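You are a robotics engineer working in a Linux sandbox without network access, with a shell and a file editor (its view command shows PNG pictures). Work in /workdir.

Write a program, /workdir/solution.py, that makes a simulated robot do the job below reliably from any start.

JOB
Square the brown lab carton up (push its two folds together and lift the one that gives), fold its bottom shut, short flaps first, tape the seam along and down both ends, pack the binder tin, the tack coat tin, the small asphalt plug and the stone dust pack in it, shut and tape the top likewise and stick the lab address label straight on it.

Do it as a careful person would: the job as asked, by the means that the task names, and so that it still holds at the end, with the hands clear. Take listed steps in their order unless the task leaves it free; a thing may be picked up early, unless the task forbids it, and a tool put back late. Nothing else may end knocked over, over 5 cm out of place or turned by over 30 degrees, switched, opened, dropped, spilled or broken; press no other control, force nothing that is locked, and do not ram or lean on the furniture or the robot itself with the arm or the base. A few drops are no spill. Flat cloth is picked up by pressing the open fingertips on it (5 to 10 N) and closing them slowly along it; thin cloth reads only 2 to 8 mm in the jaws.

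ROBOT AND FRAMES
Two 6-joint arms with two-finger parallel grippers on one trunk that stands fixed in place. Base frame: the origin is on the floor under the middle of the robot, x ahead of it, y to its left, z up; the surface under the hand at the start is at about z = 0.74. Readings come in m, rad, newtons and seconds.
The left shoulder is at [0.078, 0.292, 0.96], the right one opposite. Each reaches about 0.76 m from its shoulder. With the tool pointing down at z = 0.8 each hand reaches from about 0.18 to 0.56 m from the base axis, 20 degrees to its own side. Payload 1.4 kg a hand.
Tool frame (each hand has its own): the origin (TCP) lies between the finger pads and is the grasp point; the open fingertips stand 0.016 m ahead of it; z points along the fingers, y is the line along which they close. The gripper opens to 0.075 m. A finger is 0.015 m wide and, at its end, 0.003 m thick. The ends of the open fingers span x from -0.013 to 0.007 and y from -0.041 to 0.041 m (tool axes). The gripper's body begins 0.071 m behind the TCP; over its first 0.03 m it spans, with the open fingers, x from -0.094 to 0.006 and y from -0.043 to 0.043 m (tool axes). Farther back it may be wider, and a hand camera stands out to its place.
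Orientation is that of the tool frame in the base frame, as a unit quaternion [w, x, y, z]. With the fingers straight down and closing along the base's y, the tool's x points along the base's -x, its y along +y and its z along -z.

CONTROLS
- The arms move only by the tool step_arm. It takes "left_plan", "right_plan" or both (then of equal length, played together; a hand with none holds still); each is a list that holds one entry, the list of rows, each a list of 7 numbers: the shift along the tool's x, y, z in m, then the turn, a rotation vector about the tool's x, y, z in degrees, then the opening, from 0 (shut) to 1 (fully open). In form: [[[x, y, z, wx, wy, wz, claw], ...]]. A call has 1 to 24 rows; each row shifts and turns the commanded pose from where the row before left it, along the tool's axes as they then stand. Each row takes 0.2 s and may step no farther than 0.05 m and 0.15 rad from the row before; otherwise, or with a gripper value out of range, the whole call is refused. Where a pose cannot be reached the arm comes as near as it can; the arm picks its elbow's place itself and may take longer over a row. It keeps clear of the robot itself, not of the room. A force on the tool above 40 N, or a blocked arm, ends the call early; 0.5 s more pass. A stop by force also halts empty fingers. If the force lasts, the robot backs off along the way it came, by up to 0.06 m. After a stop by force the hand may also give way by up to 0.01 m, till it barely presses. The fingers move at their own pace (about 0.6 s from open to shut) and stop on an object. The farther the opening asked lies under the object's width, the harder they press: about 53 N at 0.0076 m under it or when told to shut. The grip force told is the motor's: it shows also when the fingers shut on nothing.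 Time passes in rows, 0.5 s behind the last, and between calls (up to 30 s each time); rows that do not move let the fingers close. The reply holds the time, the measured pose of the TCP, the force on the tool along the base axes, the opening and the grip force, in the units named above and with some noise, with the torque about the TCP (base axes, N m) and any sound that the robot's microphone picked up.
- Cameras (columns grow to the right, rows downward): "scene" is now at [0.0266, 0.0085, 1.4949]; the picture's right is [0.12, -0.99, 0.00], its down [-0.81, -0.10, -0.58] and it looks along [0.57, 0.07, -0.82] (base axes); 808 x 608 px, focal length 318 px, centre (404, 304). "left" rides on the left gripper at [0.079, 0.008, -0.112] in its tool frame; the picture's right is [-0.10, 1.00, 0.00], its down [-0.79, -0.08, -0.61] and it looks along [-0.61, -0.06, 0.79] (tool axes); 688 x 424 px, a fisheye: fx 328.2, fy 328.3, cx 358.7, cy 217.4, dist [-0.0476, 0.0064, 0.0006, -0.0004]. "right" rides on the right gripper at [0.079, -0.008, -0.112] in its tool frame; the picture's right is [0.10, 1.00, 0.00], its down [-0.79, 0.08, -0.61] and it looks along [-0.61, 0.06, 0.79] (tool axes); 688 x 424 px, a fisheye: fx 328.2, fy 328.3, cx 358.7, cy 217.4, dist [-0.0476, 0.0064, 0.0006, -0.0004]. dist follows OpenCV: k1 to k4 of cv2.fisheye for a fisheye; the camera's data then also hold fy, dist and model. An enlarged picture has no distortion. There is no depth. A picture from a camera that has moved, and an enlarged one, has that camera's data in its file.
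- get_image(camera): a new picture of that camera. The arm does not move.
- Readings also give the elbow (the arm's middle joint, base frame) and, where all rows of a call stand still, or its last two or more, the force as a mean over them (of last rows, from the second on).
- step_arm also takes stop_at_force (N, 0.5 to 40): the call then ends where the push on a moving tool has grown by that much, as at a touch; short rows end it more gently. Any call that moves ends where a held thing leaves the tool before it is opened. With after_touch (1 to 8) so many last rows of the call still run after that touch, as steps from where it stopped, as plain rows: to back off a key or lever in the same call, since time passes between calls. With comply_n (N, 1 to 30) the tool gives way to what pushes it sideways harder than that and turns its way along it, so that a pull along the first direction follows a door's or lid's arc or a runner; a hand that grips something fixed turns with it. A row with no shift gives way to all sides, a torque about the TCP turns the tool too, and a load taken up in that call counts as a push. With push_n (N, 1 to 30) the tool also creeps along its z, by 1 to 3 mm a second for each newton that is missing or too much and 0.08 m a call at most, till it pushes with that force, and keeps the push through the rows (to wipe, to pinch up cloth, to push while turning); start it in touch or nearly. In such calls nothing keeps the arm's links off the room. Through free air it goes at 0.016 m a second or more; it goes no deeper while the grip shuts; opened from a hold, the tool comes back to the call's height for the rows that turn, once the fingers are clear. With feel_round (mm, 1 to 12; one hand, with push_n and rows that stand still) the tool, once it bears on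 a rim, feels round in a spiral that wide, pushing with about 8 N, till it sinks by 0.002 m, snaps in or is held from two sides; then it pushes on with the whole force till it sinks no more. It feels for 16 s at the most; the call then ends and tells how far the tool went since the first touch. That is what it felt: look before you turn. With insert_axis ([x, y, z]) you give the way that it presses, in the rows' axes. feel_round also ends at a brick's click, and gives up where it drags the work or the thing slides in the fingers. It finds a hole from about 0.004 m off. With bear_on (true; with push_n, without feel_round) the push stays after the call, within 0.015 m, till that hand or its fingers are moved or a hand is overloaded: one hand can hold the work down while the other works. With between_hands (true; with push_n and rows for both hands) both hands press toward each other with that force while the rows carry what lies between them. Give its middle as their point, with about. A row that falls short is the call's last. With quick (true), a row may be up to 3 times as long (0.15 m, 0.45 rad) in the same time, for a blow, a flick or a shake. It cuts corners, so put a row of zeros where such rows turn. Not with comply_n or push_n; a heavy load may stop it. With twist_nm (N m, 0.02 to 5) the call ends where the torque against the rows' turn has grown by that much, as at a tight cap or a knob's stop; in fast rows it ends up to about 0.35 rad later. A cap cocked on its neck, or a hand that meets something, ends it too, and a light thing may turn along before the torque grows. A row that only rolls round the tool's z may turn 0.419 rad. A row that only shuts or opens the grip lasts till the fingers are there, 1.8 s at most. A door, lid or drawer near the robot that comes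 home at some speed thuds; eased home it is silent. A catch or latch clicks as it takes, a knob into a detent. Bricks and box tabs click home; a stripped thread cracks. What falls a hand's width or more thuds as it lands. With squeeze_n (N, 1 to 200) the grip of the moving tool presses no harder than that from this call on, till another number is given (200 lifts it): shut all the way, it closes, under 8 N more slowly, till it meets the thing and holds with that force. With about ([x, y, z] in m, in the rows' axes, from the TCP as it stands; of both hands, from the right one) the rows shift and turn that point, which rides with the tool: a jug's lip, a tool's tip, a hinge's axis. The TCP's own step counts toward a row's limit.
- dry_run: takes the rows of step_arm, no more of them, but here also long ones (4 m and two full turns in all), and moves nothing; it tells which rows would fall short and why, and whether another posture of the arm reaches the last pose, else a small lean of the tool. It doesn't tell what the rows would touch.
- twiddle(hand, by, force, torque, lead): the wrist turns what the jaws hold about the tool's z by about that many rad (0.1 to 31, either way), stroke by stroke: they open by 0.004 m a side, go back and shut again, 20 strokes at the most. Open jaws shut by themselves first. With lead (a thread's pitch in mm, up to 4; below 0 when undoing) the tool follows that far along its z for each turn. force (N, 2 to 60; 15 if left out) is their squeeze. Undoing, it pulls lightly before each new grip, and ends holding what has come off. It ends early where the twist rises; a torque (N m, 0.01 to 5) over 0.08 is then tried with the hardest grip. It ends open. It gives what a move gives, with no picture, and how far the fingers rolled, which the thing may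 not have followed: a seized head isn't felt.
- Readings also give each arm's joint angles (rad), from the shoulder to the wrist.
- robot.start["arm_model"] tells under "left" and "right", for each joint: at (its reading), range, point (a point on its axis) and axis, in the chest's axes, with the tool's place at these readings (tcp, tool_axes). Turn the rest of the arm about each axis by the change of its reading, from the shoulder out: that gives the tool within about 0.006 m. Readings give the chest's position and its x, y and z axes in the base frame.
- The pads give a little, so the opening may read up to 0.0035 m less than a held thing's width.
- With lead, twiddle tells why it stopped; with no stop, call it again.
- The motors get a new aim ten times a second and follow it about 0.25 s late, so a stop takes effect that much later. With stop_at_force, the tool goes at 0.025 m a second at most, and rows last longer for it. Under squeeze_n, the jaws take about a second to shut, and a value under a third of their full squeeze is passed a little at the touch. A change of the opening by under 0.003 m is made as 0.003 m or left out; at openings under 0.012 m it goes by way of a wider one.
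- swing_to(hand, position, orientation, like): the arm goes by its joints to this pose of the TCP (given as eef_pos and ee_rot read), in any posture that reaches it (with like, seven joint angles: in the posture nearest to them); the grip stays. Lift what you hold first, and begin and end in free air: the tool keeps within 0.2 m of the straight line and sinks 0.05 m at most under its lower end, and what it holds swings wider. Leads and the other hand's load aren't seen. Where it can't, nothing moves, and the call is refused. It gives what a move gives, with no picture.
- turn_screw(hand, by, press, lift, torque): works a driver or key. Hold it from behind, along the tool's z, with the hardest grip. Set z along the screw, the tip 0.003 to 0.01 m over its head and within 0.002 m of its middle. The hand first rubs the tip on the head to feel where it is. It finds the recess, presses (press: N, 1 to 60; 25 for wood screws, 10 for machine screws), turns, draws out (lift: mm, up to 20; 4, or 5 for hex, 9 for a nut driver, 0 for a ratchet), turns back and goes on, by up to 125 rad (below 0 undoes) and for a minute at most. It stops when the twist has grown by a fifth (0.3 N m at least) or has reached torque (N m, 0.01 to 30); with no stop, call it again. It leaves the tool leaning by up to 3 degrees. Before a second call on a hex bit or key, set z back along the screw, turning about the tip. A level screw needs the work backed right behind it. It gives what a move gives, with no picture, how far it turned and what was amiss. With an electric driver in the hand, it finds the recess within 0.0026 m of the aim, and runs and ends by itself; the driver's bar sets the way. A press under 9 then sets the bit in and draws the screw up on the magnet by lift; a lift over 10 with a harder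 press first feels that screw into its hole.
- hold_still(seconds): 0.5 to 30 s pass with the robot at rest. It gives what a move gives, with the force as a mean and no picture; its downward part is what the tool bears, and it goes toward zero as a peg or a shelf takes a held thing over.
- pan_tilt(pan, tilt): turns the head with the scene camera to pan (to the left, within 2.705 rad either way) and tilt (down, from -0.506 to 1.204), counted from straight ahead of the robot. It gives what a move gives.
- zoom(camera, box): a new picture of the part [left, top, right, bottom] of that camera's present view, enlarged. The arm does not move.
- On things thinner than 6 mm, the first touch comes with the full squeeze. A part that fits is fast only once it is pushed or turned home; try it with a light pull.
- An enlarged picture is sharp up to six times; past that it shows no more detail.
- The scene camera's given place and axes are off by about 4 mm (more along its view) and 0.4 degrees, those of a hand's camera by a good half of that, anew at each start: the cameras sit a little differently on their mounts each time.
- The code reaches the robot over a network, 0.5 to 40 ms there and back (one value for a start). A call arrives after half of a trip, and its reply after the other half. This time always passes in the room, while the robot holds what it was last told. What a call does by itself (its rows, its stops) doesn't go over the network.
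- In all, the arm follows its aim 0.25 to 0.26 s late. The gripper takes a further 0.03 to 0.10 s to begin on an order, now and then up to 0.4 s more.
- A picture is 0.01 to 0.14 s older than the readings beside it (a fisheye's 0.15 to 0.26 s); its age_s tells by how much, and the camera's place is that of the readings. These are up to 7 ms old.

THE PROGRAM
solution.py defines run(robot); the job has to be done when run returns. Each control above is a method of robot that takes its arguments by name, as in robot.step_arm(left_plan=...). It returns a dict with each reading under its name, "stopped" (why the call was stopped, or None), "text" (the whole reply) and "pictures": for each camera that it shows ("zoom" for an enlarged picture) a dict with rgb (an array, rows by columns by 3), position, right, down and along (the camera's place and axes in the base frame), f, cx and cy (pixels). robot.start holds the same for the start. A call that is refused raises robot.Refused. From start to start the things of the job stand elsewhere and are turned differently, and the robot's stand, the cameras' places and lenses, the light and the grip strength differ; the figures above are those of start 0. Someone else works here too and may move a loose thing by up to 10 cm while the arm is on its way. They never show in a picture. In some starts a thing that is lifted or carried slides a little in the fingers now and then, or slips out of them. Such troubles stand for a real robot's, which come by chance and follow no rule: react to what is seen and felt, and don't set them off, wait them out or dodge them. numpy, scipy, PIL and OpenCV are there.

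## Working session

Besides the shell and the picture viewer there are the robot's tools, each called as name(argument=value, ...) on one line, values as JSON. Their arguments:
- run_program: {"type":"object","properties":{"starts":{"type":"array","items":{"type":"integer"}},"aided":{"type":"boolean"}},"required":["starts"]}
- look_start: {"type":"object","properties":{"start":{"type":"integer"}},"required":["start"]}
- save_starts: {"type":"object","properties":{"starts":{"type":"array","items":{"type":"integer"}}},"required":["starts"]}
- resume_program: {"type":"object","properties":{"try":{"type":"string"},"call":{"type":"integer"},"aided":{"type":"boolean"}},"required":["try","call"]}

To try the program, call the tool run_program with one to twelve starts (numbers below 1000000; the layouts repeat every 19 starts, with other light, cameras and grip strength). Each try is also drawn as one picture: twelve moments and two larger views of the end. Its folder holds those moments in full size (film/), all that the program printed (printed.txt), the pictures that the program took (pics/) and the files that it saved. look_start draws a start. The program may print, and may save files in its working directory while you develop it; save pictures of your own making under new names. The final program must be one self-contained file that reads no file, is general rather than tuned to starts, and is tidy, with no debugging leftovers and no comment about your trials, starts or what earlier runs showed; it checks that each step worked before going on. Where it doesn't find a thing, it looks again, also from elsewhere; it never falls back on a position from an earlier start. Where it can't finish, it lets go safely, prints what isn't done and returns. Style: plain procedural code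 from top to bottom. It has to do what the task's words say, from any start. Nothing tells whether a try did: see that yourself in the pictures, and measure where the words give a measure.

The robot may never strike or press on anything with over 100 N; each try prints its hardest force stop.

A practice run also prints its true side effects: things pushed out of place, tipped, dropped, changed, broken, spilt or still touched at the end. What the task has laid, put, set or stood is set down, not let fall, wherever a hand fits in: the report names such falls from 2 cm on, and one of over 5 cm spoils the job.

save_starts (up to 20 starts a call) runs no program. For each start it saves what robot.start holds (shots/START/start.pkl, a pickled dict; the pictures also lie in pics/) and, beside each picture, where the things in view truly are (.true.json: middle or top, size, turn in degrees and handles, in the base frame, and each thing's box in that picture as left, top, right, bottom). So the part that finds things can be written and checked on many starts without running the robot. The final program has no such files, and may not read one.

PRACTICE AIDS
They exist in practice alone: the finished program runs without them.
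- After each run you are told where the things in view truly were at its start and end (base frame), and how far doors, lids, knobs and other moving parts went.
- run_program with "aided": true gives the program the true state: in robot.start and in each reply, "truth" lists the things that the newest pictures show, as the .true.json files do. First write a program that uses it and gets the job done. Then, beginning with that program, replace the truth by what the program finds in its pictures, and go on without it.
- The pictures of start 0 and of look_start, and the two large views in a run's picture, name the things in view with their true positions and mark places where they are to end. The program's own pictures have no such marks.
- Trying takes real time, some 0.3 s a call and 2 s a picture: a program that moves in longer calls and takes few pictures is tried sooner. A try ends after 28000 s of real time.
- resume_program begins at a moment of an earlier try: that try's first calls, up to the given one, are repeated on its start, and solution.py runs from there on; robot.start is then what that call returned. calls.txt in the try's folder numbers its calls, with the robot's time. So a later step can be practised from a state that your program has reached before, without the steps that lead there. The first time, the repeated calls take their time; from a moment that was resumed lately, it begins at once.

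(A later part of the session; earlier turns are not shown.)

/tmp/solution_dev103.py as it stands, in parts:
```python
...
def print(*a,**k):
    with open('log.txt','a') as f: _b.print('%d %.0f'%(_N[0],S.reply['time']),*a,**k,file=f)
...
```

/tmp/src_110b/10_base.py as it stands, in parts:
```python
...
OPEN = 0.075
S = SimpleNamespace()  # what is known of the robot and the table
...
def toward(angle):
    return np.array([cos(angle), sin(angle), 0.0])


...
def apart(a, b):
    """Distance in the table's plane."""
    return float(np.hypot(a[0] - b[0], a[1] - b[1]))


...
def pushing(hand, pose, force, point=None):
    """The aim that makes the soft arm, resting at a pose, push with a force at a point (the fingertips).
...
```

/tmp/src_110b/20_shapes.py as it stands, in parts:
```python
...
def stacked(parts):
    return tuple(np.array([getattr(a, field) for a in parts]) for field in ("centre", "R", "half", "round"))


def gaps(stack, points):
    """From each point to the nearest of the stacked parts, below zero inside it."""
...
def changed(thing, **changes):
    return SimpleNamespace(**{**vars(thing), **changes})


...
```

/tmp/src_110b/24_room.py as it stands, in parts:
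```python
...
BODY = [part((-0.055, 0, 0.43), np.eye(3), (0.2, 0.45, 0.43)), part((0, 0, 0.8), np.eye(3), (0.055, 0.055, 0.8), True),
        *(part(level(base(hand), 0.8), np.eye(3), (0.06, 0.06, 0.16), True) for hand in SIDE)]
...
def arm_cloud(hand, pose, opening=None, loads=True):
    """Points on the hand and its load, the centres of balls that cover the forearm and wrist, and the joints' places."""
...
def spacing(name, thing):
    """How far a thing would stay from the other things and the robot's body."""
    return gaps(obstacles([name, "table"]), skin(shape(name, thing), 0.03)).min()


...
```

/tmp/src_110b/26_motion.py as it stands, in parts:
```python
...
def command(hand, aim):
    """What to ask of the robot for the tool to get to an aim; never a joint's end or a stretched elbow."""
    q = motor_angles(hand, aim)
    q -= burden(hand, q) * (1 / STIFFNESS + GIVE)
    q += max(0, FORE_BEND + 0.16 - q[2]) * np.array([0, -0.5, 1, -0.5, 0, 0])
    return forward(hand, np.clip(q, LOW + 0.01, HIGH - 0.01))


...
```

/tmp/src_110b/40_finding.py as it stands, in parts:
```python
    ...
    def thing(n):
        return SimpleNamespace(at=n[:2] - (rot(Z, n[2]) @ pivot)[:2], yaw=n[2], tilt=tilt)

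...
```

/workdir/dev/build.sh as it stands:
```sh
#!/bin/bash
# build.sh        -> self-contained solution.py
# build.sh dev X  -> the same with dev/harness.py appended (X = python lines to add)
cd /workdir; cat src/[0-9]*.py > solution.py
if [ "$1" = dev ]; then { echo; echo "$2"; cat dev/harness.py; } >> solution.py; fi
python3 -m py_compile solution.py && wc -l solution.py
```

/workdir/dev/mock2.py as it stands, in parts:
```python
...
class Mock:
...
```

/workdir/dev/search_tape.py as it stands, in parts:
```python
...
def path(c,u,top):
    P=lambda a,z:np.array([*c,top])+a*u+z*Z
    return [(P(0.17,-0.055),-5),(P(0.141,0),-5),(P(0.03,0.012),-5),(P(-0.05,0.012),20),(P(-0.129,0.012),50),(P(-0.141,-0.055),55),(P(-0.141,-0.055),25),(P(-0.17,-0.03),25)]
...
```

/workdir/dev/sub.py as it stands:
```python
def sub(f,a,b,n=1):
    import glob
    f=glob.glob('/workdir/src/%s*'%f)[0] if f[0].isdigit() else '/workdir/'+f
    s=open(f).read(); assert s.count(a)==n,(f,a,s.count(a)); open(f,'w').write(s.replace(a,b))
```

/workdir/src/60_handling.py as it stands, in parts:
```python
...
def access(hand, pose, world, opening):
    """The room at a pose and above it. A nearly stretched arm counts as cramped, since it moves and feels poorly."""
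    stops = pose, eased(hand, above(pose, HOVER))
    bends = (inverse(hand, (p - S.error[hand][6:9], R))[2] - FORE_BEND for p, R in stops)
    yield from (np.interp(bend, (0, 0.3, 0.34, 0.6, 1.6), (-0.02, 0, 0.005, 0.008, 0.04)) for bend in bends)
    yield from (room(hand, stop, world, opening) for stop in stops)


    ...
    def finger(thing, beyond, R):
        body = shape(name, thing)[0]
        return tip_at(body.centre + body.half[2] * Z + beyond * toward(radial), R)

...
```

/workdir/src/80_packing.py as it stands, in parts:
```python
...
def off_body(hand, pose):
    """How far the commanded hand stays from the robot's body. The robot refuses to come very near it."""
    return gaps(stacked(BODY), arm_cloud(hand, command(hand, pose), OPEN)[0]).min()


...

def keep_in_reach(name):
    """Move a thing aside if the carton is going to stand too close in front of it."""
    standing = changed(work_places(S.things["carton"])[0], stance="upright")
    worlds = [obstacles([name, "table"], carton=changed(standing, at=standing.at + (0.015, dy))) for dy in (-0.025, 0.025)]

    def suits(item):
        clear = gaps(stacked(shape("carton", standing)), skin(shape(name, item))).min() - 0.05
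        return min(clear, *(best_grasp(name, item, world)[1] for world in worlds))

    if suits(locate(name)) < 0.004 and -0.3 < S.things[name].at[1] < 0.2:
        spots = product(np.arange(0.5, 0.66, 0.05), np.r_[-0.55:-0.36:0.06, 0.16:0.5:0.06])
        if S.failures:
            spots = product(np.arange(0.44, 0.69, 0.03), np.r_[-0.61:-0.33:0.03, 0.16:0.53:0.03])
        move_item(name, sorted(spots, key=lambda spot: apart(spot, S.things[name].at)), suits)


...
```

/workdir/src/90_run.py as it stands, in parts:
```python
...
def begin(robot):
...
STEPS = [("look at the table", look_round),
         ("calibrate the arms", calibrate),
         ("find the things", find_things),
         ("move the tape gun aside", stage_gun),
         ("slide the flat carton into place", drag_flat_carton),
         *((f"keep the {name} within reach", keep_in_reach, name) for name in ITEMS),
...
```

```bash
cd /workdir; for s in 249 254 237; do echo "--- $s"; sed -n '/== step 5 /,$p' runs/111_start$s/log.txt | grep -v "seen scene\|  carton" | cut -c1-190 | head -70; done; cat /tmp/mockall.txt | cut -c1-200
```

```text
--- 249
108 124 == step 5 keep the binder tin within reach cpu 13
110 124 == step 6 keep the tack coat tin within reach cpu 13
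112 124   choose put the tack coat tin down [right [[ 0.556 -0.208  0.767] z[ 0.25  0.05 -0.97]] (0.55 -0.37 -19)] 10
115 131   seen right tack coat tin err [-2.9 -1.9]  share 0.91 vis 1.00
132 152 == step 7 keep the small asphalt plug within reach cpu 14
136 156   choose put the small asphalt plug down [left [[0.487 0.034 0.767] z[ 0.22 -0.14 -0.97]] (0.50 0.34 37)] 10
139 163   seen left small asphalt plug err [-2.9  2.5]  share 0.97 vis 1.00
151 183 == step 8 keep the stone dust pack within reach cpu 16
155 187 == step 59 misplace 0 cpu 17
157 187   choose put the gun down [(0.47 -0.53 140) [[ 0.19  -0.631  0.772] z[-0.31 -0.39 -0.87]]] 14
160 194   seen right gun err [-4.8 -0.2] 0.7 share 0.63 vis 0.15
181 219    misplaced gun truly [ 0.474 -0.524  0.769] 140.0 0 believed [ 0.473 -0.521] 140
181 219 == step 60 dragtest 0 cpu 21
186 228   seen right gun err [-3.5  3.1] -0.5 share 0.91 vis 0.52
188 229     drag 1367  r tip [ 0.439 -0.507  0.806] off [-3.  0. -1.] F [-2.  1.  1.] w 0.000 | [ 0.312 -0.111  0.747] -90.9 wall - bot -,-,0,- top -,-0,0,- 
190 230     drag 1368  r tip [ 0.443 -0.507  0.807] off [-3.  0. -1.] F [-6.  4.  3.] w 0.000 | [ 0.312 -0.111  0.747] -90.9 wall - bot -,-,0,- top -,-0,0,- 
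193 238     drag 1369  r tip [ 0.386 -0.483  0.794] off [ 64. -41.  46.] F [ 5. -1.  9.] w 0.000 | [ 0.312 -0.111  0.747] -90.9 wall - bot -,-,0,- top -,-0,0,- 
195 241     drag 1371  r tip [ 0.371 -0.47   0.855] off [-2.  0. -4.] F [ 1.  0. -3.] w 0.000 | [ 0.312 -0.111  0.747] -90.9 wall - bot -,-,0,- top -,-0,0,- 
195 241   drag True
198 244    dragged gun truly [ 0.428 -0.499  0.769] 139.0 0 believed [ 0.42  -0.492] 139
198 244 == step 61 restage 0 cpu 24
200 244   choose put the gun down [(0.21 -0.56 51) [[ 0.495 -0.533  0.772] z[ 0.19 -0.17 -0.97]]] 14
203 250   seen right gun err [-7.3  2.4] -0.4 share 0.50 vis 0.00
224 277    staged gun truly [ 0.219 -0.567  0.769] 50.0 0 believed [ 0.221 -0.565] 51
224 277   ready True
224 277 == step 62 misplace 1 cpu 29
226 277   misplace there is no room to put the gun down
227 277    misplaced gun truly [ 0.219 -0.567  0.769] 50.0 0 believed [ 0.221 -0.565] 52
227 277 == step 63 dragtest 1 cpu 31
232 289   seen right gun err [-1.3 -1.3] 2.0 share 0.99 vis 0.57
234 291     drag 1367  r tip [ 0.237 -0.54   0.809] off [ 1. -0.  2.] F [1. 2. 4.] w 0.000 | [ 0.312 -0.111  0.747] -90.9 wall 2 bot -,0,0,- top -,-,0,- 
237 297   !! at [('dragtest', 2438), ('drag', 1369), ('move', 598)] ('left', array([0.204, 0.525, 1.034]), [0.6, 0.5, 0.0]) ('right', array([ 0.234, -0.54 ,  0.802]), [-3.8, 2.2, 3.6])
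238 297 dragtest: the move was stopped: right hand out of reach, approached as far as the arm can: row 20 (row 20: the arm would meet the robot's body; short by 0.005 m and 0.0 rad)
245 309   seen right gun err [ 0.1 -0.7] 2.5 share 0.99 vis 0.58
247 310     drag 1367  r tip [ 0.239 -0.546  0.807] off [-1. -1.  0.] F [1. 1. 2.] w 0.000 | [ 0.312 -0.111  0.747] -90.9 wall 2 bot -,0,0,- top -,-,0,- 
250 317   !! at [('dragtest', 2438), ('drag', 1369), ('move', 598)] ('left', array([0.204, 0.525, 1.034]), [0.2, 0.2, -0.8]) ('right', array([ 0.236, -0.54 ,  0.802]), [-0.3, -0.6, -3.2])
251 317 dragtest: the move was stopped: right hand out of reach, approached as far as the arm can: row 21 (row 21: the arm would meet the robot's body; short by 0.004 m and 0.0 rad)
258 328   seen right gun err [-0.6 -1.5] 3.0 share 0.99 vis 0.57
260 330     drag 1367  r tip [ 0.243 -0.544  0.809] off [0. 1. 2.] F [1. 1. 1.] w 0.000 | [ 0.312 -0.111  0.747] -90.9 wall 2 bot -,0,0,- top -,-,0,- 
263 336   !! at [('dragtest', 2438), ('drag', 1369), ('move', 598)] ('left', array([0.204, 0.525, 1.035]), [0.7, 0.1, 0.6]) ('right', array([ 0.237, -0.536,  0.802]), [-0.2, 0.4, -2.4])
264 336 dragtest: the move was stopped: right hand out of reach, approached as far as the arm can: row 22 (row 22: the arm would meet the robot's body; short by 0.005 m and 0.0 rad)
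271 348   seen right gun err [-1.  -1.1] 2.4 share 0.99 vis 0.56
273 350     drag 1367  r tip [ 0.245 -0.539  0.808] off [-0.  0.  1.] F [0. 1. 2.] w 0.000 | [ 0.312 -0.111  0.747] -90.9 wall 2 bot -,0,0,- top -,-,0,- 
276 356   !! at [('dragtest', 2438), ('drag', 1369), ('move', 598)] ('left', array([0.204, 0.525, 1.035]), [0.4, 1.6, 0.7]) ('right', array([ 0.242, -0.534,  0.802]), [-3.1, 0.9, 1.4])
277 356 dragtest: the move was stopped: right hand out of reach, approached as far as the arm can: row 21 (row 21: the arm would meet the robot's body; short by 0.003 m and 0.0 rad)
284 368   seen right gun err [-1.4 -1. ] 1.7 share 0.99 vis 0.55
286 370     drag 1367  r tip [ 0.248 -0.538  0.809] off [ 0. -1.  2.] F [1. 1. 4.] w 0.000 | [ 0.312 -0.111  0.747] -90.9 wall 2 bot -,0,0,- top -,-,0,- 
289 377   !! at [('dragtest', 2438), ('drag', 1369), ('move', 598)] ('left', array([0.204, 0.525, 1.035]), [0.2, -0.9, 0.3]) ('right', array([ 0.242, -0.53 ,  0.802]), [0.4, 1.8, -1.8])
290 377 dragtest: the move was stopped: right hand out of reach, approached as far as the arm can: row 22 (row 22: the arm would meet the robot's body; short by 0.005 m and 0.0 rad)
297 389   seen right gun err [-0.8 -1.8] 2.2 share 0.99 vis 0.56
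299 391     drag 1367  r tip [ 0.25  -0.534  0.807] off [ 0.  1. -0.] F [0. 0. 2.] w 0.000 | [ 0.312 -0.111  0.747] -90.9 wall 2 bot -,0,0,- top -,-,0,- 
302 398   !! at [('dragtest', 2438), ('drag', 1369), ('move', 598)] ('left', array([0.204, 0.525, 1.035]), [-0.5, 0.5, 0.0]) ('right', array([ 0.245, -0.52 ,  0.802]), [-0.8, 3.1, 0.0])
303 398 dragtest: the move was stopped: right hand out of reach, approached as far as the arm can: row 23 (row 23: the arm would meet the robot's body; short by 0.004 m and 0.0 rad)
311 410   seen right gun err [ 0.3 -1.2] 3.0 share 0.99 vis 0.55
313 412     drag 1367  r tip [ 0.251 -0.525  0.809] off [-1. -2.  2.] F [1. 0. 0.] w 0.000 | [ 0.312 -0.111  0.747] -90.9 wall 2 bot -,0,0,- top -,-,0,- 
316 418   !! at [('dragtest', 2438), ('drag', 1369), ('move', 598)] ('left', array([0.204, 0.525, 1.035]), [-0.3, 0.2, -0.4]) ('right', array([ 0.248, -0.518,  0.802]), [0.9, -1.2, -2.5])
317 418 dragtest: the move was stopped: right hand out of reach, approached as far as the arm can: row 21 (row 21: the arm would meet the robot's body; short by 0.004 m and 0.0 rad)
324 431   seen right gun err [-0.6 -0.2] 1.3 share 0.99 vis 0.54
326 432     drag 1367  r tip [ 0.257 -0.523  0.809] off [ 1. -1.  2.] F [-3.  4.  4.] w 0.000 | [ 0.312 -0.111  0.747] -90.9 wall 2 bot -,0,0,- top -,-,0,- 
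329 439   !! at [('dragtest', 2438), ('drag', 1369), ('move', 598)] ('left', array([0.204, 0.525, 1.035]), [0.2, -0.4, -0.1]) ('right', array([ 0.25 , -0.507,  0.802]), [0.8, 0.5, -4.2])
330 439 dragtest: the move was stopped: right hand out of reach, approached as far as the arm can: row 23 (row 23: the arm would meet the robot's body; short by 0.004 m and 0.0 rad)
332 443 FAILED dragtest 1
--- 254
110 114 == step 5 keep the binder tin within reach cpu 13
112 114 == step 6 keep the tack coat tin within reach cpu 14
114 114 == step 7 keep the small asphalt plug within reach cpu 15
116 114 == step 8 keep the stone dust pack within reach cpu 15
118 114 == step 59 misplace 0 cpu 16
120 114   choose put the gun down [(0.42 -0.60 130) [[ 0.231 -0.72   0.772] z[-0.4  -0.29 -0.87]]] 14
123 124   seen right gun err [-5.5 -3.5] 1.0 share 0.68 vis 0.19
140 148    misplaced gun truly [ 0.421 -0.594  0.769] 128.0 0 believed [ 0.421 -0.592] 128
140 148 == step 60 dragtest 0 cpu 21
145 156   seen right gun err [-1.9 -1.3] -0.0 share 0.90 vis 0.52
147 158     drag 1367  r tip [ 0.393 -0.576  0.806] off [-1.  0. -1.] F [-2.  2.  1.] w 0.000 | None None wall 2 bot -,-,0,- top -,0,0,- 
150 166     drag 1369  r tip [ 0.344 -0.545  0.796] off [ 55. -55.  47.] F [ 5. -2. 10.] w 0.000 | None None wall 2 bot -,-,0,- top -,0,0,- 
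152 168     drag 1371  r tip [ 0.333 -0.525  0.857] off [-0.  1. -2.] F [ 2. -1. -3.] w 0.000 | None None wall 2 bot -,-,0,- top -,0,0,- 
152 168   drag True
155 172    dragged gun truly [ 0.38  -0.56   0.769] 127.0 0 believed [ 0.375 -0.555] 128
155 172 == step 61 restage 0 cpu 23
157 172   choose put the gun down [(0.28 -0.66 36) [[ 0.44  -0.607  0.772] z[ 0.16 -0.21 -0.97]]] 14
160 178   seen right gun err [-1.7 -3.4] -0.0 share 0.18 vis 0.16
178 203    staged gun truly [ 0.279 -0.662  0.769] 36.0 0 believed [ 0.281 -0.661] 36
178 203   ready True
178 203 == step 62 misplace 1 cpu 28
180 203   choose put the gun down [(0.40 -0.58 -140) [[ 0.231 -0.719  0.772] z[ 0.17  0.12 -0.98]]] 14
183 211   seen right gun err [ 1.6 -0.6] -0.5 share 0.50 vis 0.00
206 244    misplaced gun truly [ 0.397 -0.57   0.769] -136.0 0 believed [ 0.399 -0.57 ] -136
206 244 == step 63 dragtest 1 cpu 33
211 256   seen right gun err [-1.3 -1.9] 1.9 share 0.98 vis 0.50
213 258     drag 1367  r tip [ 0.38  -0.606  0.807] off [-2.  2. -0.] F [-1.  3.  0.] w 0.000 | None None wall - bot -,0,0,- top -,-,0,- 
215 258     drag 1368  r tip [ 0.382 -0.608  0.806] off [-2.  2. -1.] F [-2.  1. -0.] w 0.000 | None None wall - bot -,-,0,- top -,-,0,- 
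218 268     drag 1369  r tip [ 0.276 -0.589  0.798] off [ 43. -55.  45.] F [ 5. -1. 10.] w 0.000 | None None wall - bot -,-,0,- top -,-,0,- 
220 270     drag 1371  r tip [ 0.272 -0.572  0.858] off [ 1.  0. -2.] F [-0.  1. -3.] w 0.000 | None None wall - bot -,-,0,- top -,-,0,- 
220 270   drag True
223 274    dragged gun truly [ 0.305 -0.549  0.769] -140.0 0 believed [ 0.302 -0.546] -136
223 274 == step 64 restage 1 cpu 39
225 274   choose put the gun down [(0.28 -0.66 36) [[ 0.353 -0.488  0.772] z[-0.16 -0.13 -0.98]]] 14
228 281   seen right gun err [-1.9 -2.6] -0.4 share 0.50 vis 0.00
246 310    staged gun truly [ 0.279 -0.661  0.769] 36.0 0 believed [ 0.281 -0.66 ] 36
246 310   ready True
246 310 == end
247 310 (None, None, 'wall 2 bot -,0,0,- top -,0,-,-')
--- 237
114 120 == step 5 keep the binder tin within reach cpu 12
116 120 == step 6 keep the tack coat tin within reach cpu 13
118 120 == step 7 keep the small asphalt plug within reach cpu 14
120 120 == step 8 keep the stone dust pack within reach cpu 14
122 120 == step 59 misplace 0 cpu 15
124 120   choose put the gun down [(0.45 -0.57 135) [[ 0.324 -0.646  0.772] z[-0.4  -0.31 -0.87]]] 14
127 130   seen right gun err [-2.2 -6.9] 1.0 share 0.67 vis 0.13
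149 158    misplaced gun truly [ 0.444 -0.562  0.769] 134.0 0 believed [ 0.445 -0.561] 133
149 158 == step 60 dragtest 0 cpu 20
154 166   seen right gun err [ 0.9 -6.6] -0.5 share 0.87 vis 0.52
156 168     drag 1367  r tip [ 0.416 -0.551  0.808] off [-2.  1.  1.] F [1. 1. 1.] w 0.000 | None None wall - bot -,-,0,- top -,-,0,- 
158 168     drag 1368  r tip [ 0.419 -0.551  0.806] off [-2.  1.  0.] F [-1.  1. -0.] w 0.000 | None None wall - bot -,-,0,- top -,-,0,- 
161 176     drag 1369  r tip [ 0.367 -0.523  0.798] off [ 61. -48.  50.] F [ 3. -2. 10.] w 0.000 | None None wall - bot -,-,0,- top -,-,0,- 
163 179     drag 1371  r tip [ 0.353 -0.505  0.855] off [-0.  2. -4.] F [ 1.  1. -2.] w 0.000 | None None wall - bot -,-,0,- top -,-,0,- 
163 179   drag True
166 183    dragged gun truly [ 0.397 -0.53   0.769] 133.0 0 believed [ 0.395 -0.527] 133
166 183 == step 61 restage 0 cpu 22
168 183   choose put the gun down [(0.37 -0.59 37) [[ 0.463 -0.573  0.772] z[ 0.17 -0.19 -0.97]]] 14
171 189   seen right gun err [ 0.8 -6. ] -0.7 share 0.92 vis 0.29
193 217    staged gun truly [ 0.373 -0.582  0.769] 37.0 0 believed [ 0.377 -0.581] 38
193 217   ready True
193 217 == step 62 misplace 1 cpu 27
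195 217   choose put the gun down [(0.47 -0.53 -130) [[ 0.329 -0.641  0.772] z[ 0.16  0.13 -0.98]]] 14
198 226   seen right gun err [ 5.2 -0.6] 1.2 share 0.50 vis 0.00
218 254    misplaced gun truly [ 0.468 -0.523  0.769] -129.0 0 believed [ 0.47  -0.522] -129
218 254 == step 63 dragtest 1 cpu 32
223 265   seen right gun err [ 0.3 -5.3] 2.0 share 0.99 vis 0.50
225 267     drag 1367  r tip [ 0.457 -0.564  0.808] off [-2.  2.  1.] F [-5.  6.  1.] w 0.000 | None None wall 2 bot -,-0,0,- top -,-,0,- 
228 277     drag 1369  r tip [ 0.369 -0.514  0.798] off [ 63. -48.  49.] F [ 5. -3. 10.] w 0.000 | None None wall - bot -,-,0,- top -,-,0,- 
230 280     drag 1371  r tip [ 0.359 -0.499  0.857] off [-1.  2. -3.] F [ 3. -4. -3.] w 0.000 | None None wall - bot -,-,0,- top -,-,0,- 
230 280   drag True
233 283    dragged gun truly [ 0.392 -0.474  0.769] -136.0 0 believed [ 0.386 -0.467] -129
233 283 == step 64 restage 1 cpu 38
235 283   choose put the gun down [(0.37 -0.59 37) [[ 0.437 -0.409  0.772] z[ 0.  0. -1.]]] 14
238 290   seen right gun err [ 0.8 -6.4] 0.0 share 0.92 vis 0.36
256 319    staged gun truly [ 0.371 -0.583  0.769] 37.0 0 believed [ 0.375 -0.582] 38
256 319   ready True
256 319 == end
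257 319 (None, None, 'wall - bot -,-0,-,- top -,-,-,-')
   choose put the binder tin down 7 
   choose put the stone dust pack down 6 
== 0: t=1233 calls=522 pics=121 cpu=17.3 
   choose put the stone dust pack down 5 
== 1: t=1203 calls=508 pics=120 cpu=14.6 
== 2: t=1233 calls=529 pics=120 cpu=14.6 
== 3: t=1194 calls=504 pics=118 cpu=16.4 
== 4: t=1196 calls=504 pics=118 cpu=13.7 
== 5: t=1166 calls=489 pics=115 cpu=13.5 
   choose put the binder tin down 8 
   choose put the stone dust pack down 6 
   choose put the small asphalt plug down 8 
== 6: t=1200 calls=502 pics=118 cpu=18.3 
   choose put the stone dust pack down 7 
== 7: t=1226 calls=516 pics=119 cpu=19.5 
== 8: t=1260 calls=536 pics=122 cpu=16.3 
   choose put the binder tin down 8 
   choose put the stone dust pack down 7 
== 9: t=1193 calls=502 pics=118 cpu=17.7 
== 10: t=1209 calls=516 pics=119 cpu=14.4 
   choose put the stone dust pack down 7 
== 11: t=1189 calls=500 pics=118 cpu=21.4 
== 12: t=1233 calls=526 pics=121 cpu=15.6 
== 13: t=1214 calls=516 pics=119 cpu=13.0 
   choose carry the carton 6 
   choose carry the carton 5 
== 14: t=1237 calls=524 pics=120 cpu=20.3 
   choose put the stone dust pack down 7 
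== 15: t=1210 calls=509 pics=120 cpu=21.4 
   choose put the binder tin down 8 
   choose put the stone dust pack down 7 
== 16: t=1190 calls=504 pics=118 cpu=18.2 
   choose put the stone dust pack down 7 
   choose carry the carton 6 
== 17: t=1193 calls=494 pics=116 cpu=17.7 
== 18: t=1195 calls=504 pics=117 cpu=15.5 
```

```bash
cd /workdir; cat > /tmp/edit5.py <<'EOF'
import sys,re; sys.path.insert(0,'/workdir/dev')
from sub import sub
ob='''def off_body(hand, pose):
    """How far the commanded hand stays from the robot's body. The robot refuses to come very near it."""
    return gaps(stacked(BODY), arm_cloud(hand, command(hand, pose), OPEN)[0]).min()


'''
sub('80',ob,'')
sub('24','def spacing(name, thing):',ob+'def spacing(name, thing):')
sub('60','''            yield from access(hand, finger(changed(thing, at=thing.at + share * way), *style), world, 0.0)
            yield spacing(name, changed(thing, at=thing.at + share * way)) - crowded
''','''            slid = changed(thing, at=thing.at + share * way)
            yield from access(hand, finger(slid, *style), world, 0.0)
            yield off_body(hand, pushing(hand, finger(slid, *style), -force * Z)) - 0.015
            yield spacing(name, slid) - crowded
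''')
EOF
python3 /tmp/edit5.py; cat dev/shove.py; timeout 200 python3 /tmp/guncov3.py 103_start232 2 | tail -n 12
```

```text
"""shove.py layouts...: planning when an item has been moved by someone"""
import sys,copy,builtins
sys.argv.append('-q'); __name__='x'
exec(open('/workdir/dev/mock2.py').read())
quiet=lambda *a,**k:None
for n in [int(a) for a in sys.argv[1:] if a.isdigit()]:
    M=Mock(n); M.n=n; M.rng=g=np.random.default_rng(n); print=quiet; begin(M)
    for k,(what,step,*a) in enumerate(STEPS[:18]):
        if step.__name__=='pack':
            name=a[0]; snap=copy.deepcopy(({x:y for x,y in vars(S).items() if x not in('robot',)},M.P,M.r)); tried=0
            for _ in range(40):
                if tried==5: break
                st,M.P,M.r=copy.deepcopy(snap); vars(S).update(st); M.between=lambda h:0.0
                old=S.things[name]; new=changed(old,at=old.at+g.uniform(0.04,0.1)*toward(g.uniform(0,360))[:2],yaw=old.yaw+g.uniform(-15,15))
                if spacing(name,new)<0.012 or min(np.linalg.norm(level(new.at,0.759)-[0.078,0.292*s,0.96]) for s in(1,-1))>0.76: continue
                tried+=1; S.things[name]=new; drags=[]
                _d=drag_item
                def drag_item(nm): r=_d(nm); drags.append(1 if r else 0); return r
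                try: step(*a); out='ok'
                except Trouble as t: out='FAIL '+str(t)
                drag_item=_d
                builtins.print(n,name,old.at.round(3),new.at.round(3),'gap %.0f'%(1000*gaps(stacked(sum((shape(o,t) for o,t in snap[0]['things'].items() if o!=name),[])),skin(shape(name,new))).min()),''.join('drag ' if d else 'nodrag ' for d in drags),out,flush=True)
            st,M.P,M.r=copy.deepcopy(snap); vars(S).update(st); M.between=lambda h:0.0
        step(*a)
[ 0.48 -0.67] 82 [True] ok [ 0.43 -0.63] 0.1s
[ 0.41 -0.39] -157 [True] ok [ 0.35 -0.4 ] 1.0s
[ 0.55 -0.68] 138 [True] ok [ 0.47 -0.62] 4.5s
[ 0.41 -0.41] -111 [True] ok [ 0.35 -0.42] 1.4s
[ 0.5  -0.65] 168 [True] ok [ 0.45 -0.61] 0.1s
[ 0.54 -0.6 ] 51 [True] ok [ 0.49 -0.57] 0.1s
[ 0.46 -0.34] -93 [True] ok [ 0.44 -0.44] 1.6s
[ 0.47 -0.35] -140 [True] ok [ 0.46 -0.41] 1.9s
[ 0.55 -0.69] 104 [True] ok [ 0.47 -0.63] 4.4s
[ 0.47 -0.68] 72 [True] ok [ 0.43 -0.64] 0.1s
[ 0.52 -0.32] -119 [False] there is no room to put the gun down [ 0.52 -0.32] 2.0s
103_start232 59 60 18.796618461608887
```

```bash
cd /workdir; cat > dev/shove2.py <<'EOF'
"""shove2.py layouts...: planning when an item is shoved at its keep_in_reach step; then through the packing"""
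import sys,copy,builtins
sys.argv.append('-q'); __name__='x'
exec(open('/workdir/dev/mock2.py').read())
quiet=lambda *a,**k:None
_mi=move_item
for n in [int(a) for a in sys.argv[1:] if a.isdigit()]:
    M=Mock(n); M.n=n; M.rng=g=np.random.default_rng(n); print=quiet; begin(M)
    for k,(what,step,*a) in enumerate(STEPS[:9]):
        snap=copy.deepcopy(({x:y for x,y in vars(S).items() if x not in('robot',)},M.P,M.r))
        before=S.things[a[0]].at.copy() if a else None
        step(*a)
        if step.__name__=='keep_in_reach' and apart(before,S.things[a[0]].at)>0.01:
            after=copy.deepcopy(({x:y for x,y in vars(S).items() if x not in('robot',)},M.P,M.r))
            name=a[0]; tried=0
            for _ in range(40):
                if tried==4: break
                st,M.P,M.r=copy.deepcopy(snap); vars(S).update(st); M.between=lambda h:0.0
                old=S.things[name]; new=changed(old,at=old.at+g.uniform(0.05,0.1)*toward(g.uniform(0,360))[:2],yaw=old.yaw+g.uniform(-15,15))
                if n==2 and 'plug' in name and tried==0: new=changed(old,at=np.array([0.51,-0.05]))
                if spacing(name,new)<0.012: continue
                tried+=1; S.things[name]=new; S.failures=1; out=[]
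                for what2,step2,*a2 in STEPS[k:9]:
                    for f in (S.failures,1):
                        S.failures=f
                        try: step2(*a2); break
                        except Trouble as t: out.append(str(t))
                    S.failures=0
                builtins.print(n,name,old.at.round(2),new.at.round(2),S.things[name].at.round(2),out,flush=True)
            st,M.P,M.r=after; vars(S).update(st); M.between=lambda h:0.0
EOF
(timeout 280 python3 dev/shove2.py 2 0 1 3 4 5 6 7 8 > /tmp/s1.txt 2>&1 & timeout 280 python3 dev/shove2.py 9 10 11 12 13 14 15 16 17 18 > /tmp/s2.txt 2>&1; wait); cat /tmp/s1.txt /tmp/s2.txt | cut -c1-200
```

```text
2 tack coat tin [ 0.57 -0.21] [ 0.55 -0.15] [ 0.56 -0.34] []
2 tack coat tin [ 0.57 -0.21] [ 0.52 -0.24] [ 0.53 -0.34] []
2 tack coat tin [ 0.57 -0.21] [ 0.62 -0.19] [ 0.62 -0.19] []
2 tack coat tin [ 0.57 -0.21] [ 0.49 -0.24] [ 0.5  -0.34] []
2 small asphalt plug [0.5  0.03] [ 0.51 -0.05] [ 0.44 -0.37] []
2 small asphalt plug [0.5  0.03] [ 0.55 -0.01] [ 0.44 -0.37] []
2 small asphalt plug [0.5  0.03] [0.53 0.09] [0.53 0.09] []
2 small asphalt plug [0.5  0.03] [ 0.51 -0.04] [ 0.44 -0.37] []
0 small asphalt plug [ 0.76 -0.27] [ 0.8  -0.36] [ 0.8  -0.36] []
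0 small asphalt plug [ 0.76 -0.27] [ 0.85 -0.25] [ 0.85 -0.25] ['the small asphalt plug is out of reach', 'the small asphalt plug is out of reach']
0 small asphalt plug [ 0.76 -0.27] [ 0.8  -0.31] [ 0.8  -0.31] []
0 small asphalt plug [ 0.76 -0.27] [ 0.7  -0.24] [ 0.7  -0.24] []
5 small asphalt plug [ 0.52 -0.07] [0.54 0.  ] [0.53 0.16] []
5 small asphalt plug [ 0.52 -0.07] [0.49 0.02] [0.5  0.16] []
5 small asphalt plug [ 0.52 -0.07] [ 0.5  -0.01] [ 0.44 -0.4 ] []
5 small asphalt plug [ 0.52 -0.07] [ 0.52 -0.13] [ 0.44 -0.4 ] []
8 binder tin [0.52 0.06] [0.47 0.12] [0.47 0.12] []
8 binder tin [0.52 0.06] [0.53 0.14] [0.53 0.14] []
8 binder tin [0.52 0.06] [0.54 0.12] [0.54 0.12] []
8 binder tin [0.52 0.06] [0.52 0.14] [0.52 0.14] []
8 small asphalt plug [ 0.56 -0.05] [ 0.51 -0.11] [ 0.53 -0.34] []
8 small asphalt plug [ 0.56 -0.05] [ 0.52 -0.  ] [ 0.53 -0.34] []
8 small asphalt plug [ 0.56 -0.05] [ 0.5  -0.09] [ 0.53 -0.34] []
8 small asphalt plug [ 0.56 -0.05] [ 0.54 -0.12] [ 0.53 -0.34] []
10 small asphalt plug [ 0.56 -0.19] [ 0.5  -0.19] [ 0.5  -0.34] []
10 small asphalt plug [ 0.56 -0.19] [ 0.56 -0.27] [ 0.56 -0.34] []
10 small asphalt plug [ 0.56 -0.19] [ 0.61 -0.22] [ 0.61 -0.22] []
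10 small asphalt plug [ 0.56 -0.19] [ 0.53 -0.1 ] [ 0.53 -0.34] []
12 tack coat tin [ 0.54 -0.25] [ 0.6  -0.27] [ 0.6  -0.27] []
12 tack coat tin [ 0.54 -0.25] [ 0.51 -0.2 ] [ 0.5  -0.34] []
12 tack coat tin [ 0.54 -0.25] [ 0.6  -0.19] [ 0.6  -0.19] []
12 tack coat tin [ 0.54 -0.25] [ 0.63 -0.24] [ 0.63 -0.24] []
13 tack coat tin [ 0.55 -0.27] [ 0.61 -0.34] [ 0.61 -0.34] []
13 tack coat tin [ 0.55 -0.27] [ 0.61 -0.24] [ 0.61 -0.24] []
13 tack coat tin [ 0.55 -0.27] [ 0.63 -0.27] [ 0.63 -0.27] []
13 tack coat tin [ 0.55 -0.27] [ 0.53 -0.17] [ 0.53 -0.34] []
14 binder tin [ 0.56 -0.02] [0.5  0.05] [0.5  0.16] []
14 binder tin [ 0.56 -0.02] [ 0.5  -0.09] [ 0.53 -0.34] []
14 binder tin [ 0.56 -0.02] [ 0.54 -0.1 ] [ 0.53 -0.34] []
14 binder tin [ 0.56 -0.02] [ 0.55 -0.1 ] [ 0.53 -0.34] []
18 tack coat tin [ 0.53 -0.22] [ 0.52 -0.29] [ 0.53 -0.34] []
18 tack coat tin [ 0.53 -0.22] [ 0.51 -0.17] [ 0.53 -0.34] []
18 tack coat tin [ 0.53 -0.22] [ 0.53 -0.28] [ 0.53 -0.34] []
18 tack coat tin [ 0.53 -0.22] [ 0.55 -0.3 ] [ 0.55 -0.3 ] []
```

```bash
cd /workdir; python3 - <<'EOF'
import sys; sys.path.insert(0,'/workdir/dev')
from sub import sub
sub('80','''        spots = product(np.arange(0.5, 0.66, 0.05), np.r_[-0.55:-0.36:0.06, 0.16:0.5:0.06])
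        if S.failures:
            spots = product(np.arange(0.44, 0.69, 0.03), np.r_[-0.61:-0.33:0.03, 0.16:0.53:0.03])
''','''        fine = 2 if S.failures else 1
        spots = product(np.arange(0.5, 0.68, 0.05 / fine), np.r_[-0.55:-0.36:0.06 / fine, 0.16:0.5:0.06 / fine])
''')
EOF
sed -i 's/for what2,step2,\*a2 in STEPS\[k:9\]/for what2,step2,*a2 in STEPS[k:(18 if FULL else 9)]/; s/^quiet=/FULL="-f" in sys.argv\nquiet=/' dev/shove2.py
(timeout 400 python3 dev/shove2.py -f 2 5 > /tmp/s1.txt 2>&1 & timeout 400 python3 dev/shove2.py -f 8 14 > /tmp/s2.txt 2>&1; wait); cat /tmp/s1.txt /tmp/s2.txt | cut -c1-200
```

```text
Traceback (most recent call last):
  File "/workdir/dev/shove2.py", line 30, in <module>
    builtins.print(n,name,old.at.round(2),new.at.round(2),S.things[name].at.round(2),out,flush=True)
                                                          ~~~~~~~~^^^^^^
KeyError: 'tack coat tin'
Traceback (most recent call last):
  File "/workdir/dev/shove2.py", line 30, in <module>
    builtins.print(n,name,old.at.round(2),new.at.round(2),S.things[name].at.round(2),out,flush=True)
                                                          ~~~~~~~~^^^^^^
KeyError: 'binder tin'
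```

```bash
cd /workdir; sed -i 's/builtins.print(n,name,old.at.round(2),new.at.round(2),S.things\[name\].at.round(2),out,flush=True)/builtins.print(n,name,old.at.round(2),new.at.round(2),where,out,flush=True)/; s/^                    S.failures=0$/                    S.failures=0; where=S.things[name].at.round(2) if what2==what else where/' dev/shove2.py
(timeout 400 python3 dev/shove2.py -f 2 5 > /tmp/s1.txt 2>&1 & timeout 400 python3 dev/shove2.py -f 8 14 > /tmp/s2.txt 2>&1; wait); cat /tmp/s1.txt /tmp/s2.txt | cut -c1-200
```

```text
2 tack coat tin [ 0.57 -0.21] [ 0.55 -0.15] [ 0.55 -0.37] []
2 tack coat tin [ 0.57 -0.21] [ 0.52 -0.24] [ 0.52 -0.37] []
2 tack coat tin [ 0.57 -0.21] [ 0.62 -0.19] [ 0.62 -0.19] []
2 tack coat tin [ 0.57 -0.21] [ 0.49 -0.24] [ 0.5  -0.37] []
2 small asphalt plug [0.5  0.03] [ 0.51 -0.05] [ 0.5  -0.46] []
2 small asphalt plug [0.5  0.03] [ 0.55 -0.01] [ 0.55 -0.46] []
2 small asphalt plug [0.5  0.03] [0.53 0.09] [0.53 0.09] []
2 small asphalt plug [0.5  0.03] [ 0.51 -0.04] [ 0.5  -0.46] []
5 small asphalt plug [ 0.52 -0.07] [0.54 0.  ] [0.52 0.16] []
5 small asphalt plug [ 0.52 -0.07] [0.49 0.02] [0.5  0.16] []
5 small asphalt plug [ 0.52 -0.07] [ 0.5  -0.01] [ 0.5  -0.49] []
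5 small asphalt plug [ 0.52 -0.07] [ 0.52 -0.13] [ 0.5  -0.49] []
8 binder tin [0.52 0.06] [0.47 0.12] [0.47 0.12] []
8 binder tin [0.52 0.06] [0.53 0.14] [0.53 0.14] []
8 binder tin [0.52 0.06] [0.54 0.12] [0.54 0.12] []
8 binder tin [0.52 0.06] [0.52 0.14] [0.52 0.14] []
8 small asphalt plug [ 0.56 -0.05] [ 0.51 -0.11] [ 0.5  -0.37] []
8 small asphalt plug [ 0.56 -0.05] [ 0.52 -0.  ] [ 0.52 -0.37] []
8 small asphalt plug [ 0.56 -0.05] [ 0.5  -0.09] [ 0.5  -0.37] []
8 small asphalt plug [ 0.56 -0.05] [ 0.54 -0.12] [ 0.55 -0.37] []
14 binder tin [ 0.56 -0.02] [0.5  0.05] [0.5  0.16] []
14 binder tin [ 0.56 -0.02] [ 0.5  -0.09] [ 0.52 -0.37] []
14 binder tin [ 0.56 -0.02] [ 0.54 -0.1 ] [ 0.52 -0.37] []
14 binder tin [ 0.56 -0.02] [ 0.55 -0.1 ] [ 0.52 -0.37] []
```

```bash
cd /workdir; dev/build.sh; python3 -m pyflakes solution.py 2>&1 | head; rm -rf /tmp/src_112; cp -r src /tmp/src_112; cp solution.py /tmp/solution_112.py; timeout 200 python3 dev/mock2.py -q 2 7 | tail -n 5
```

```text
2425 solution.py
python3.13: No module named pyflakes
== 2: t=1233 calls=529 pics=120 cpu=15.0 
   choose put the stone dust pack down 7 
== 7: t=1226 calls=516 pics=119 cpu=19.4 
```

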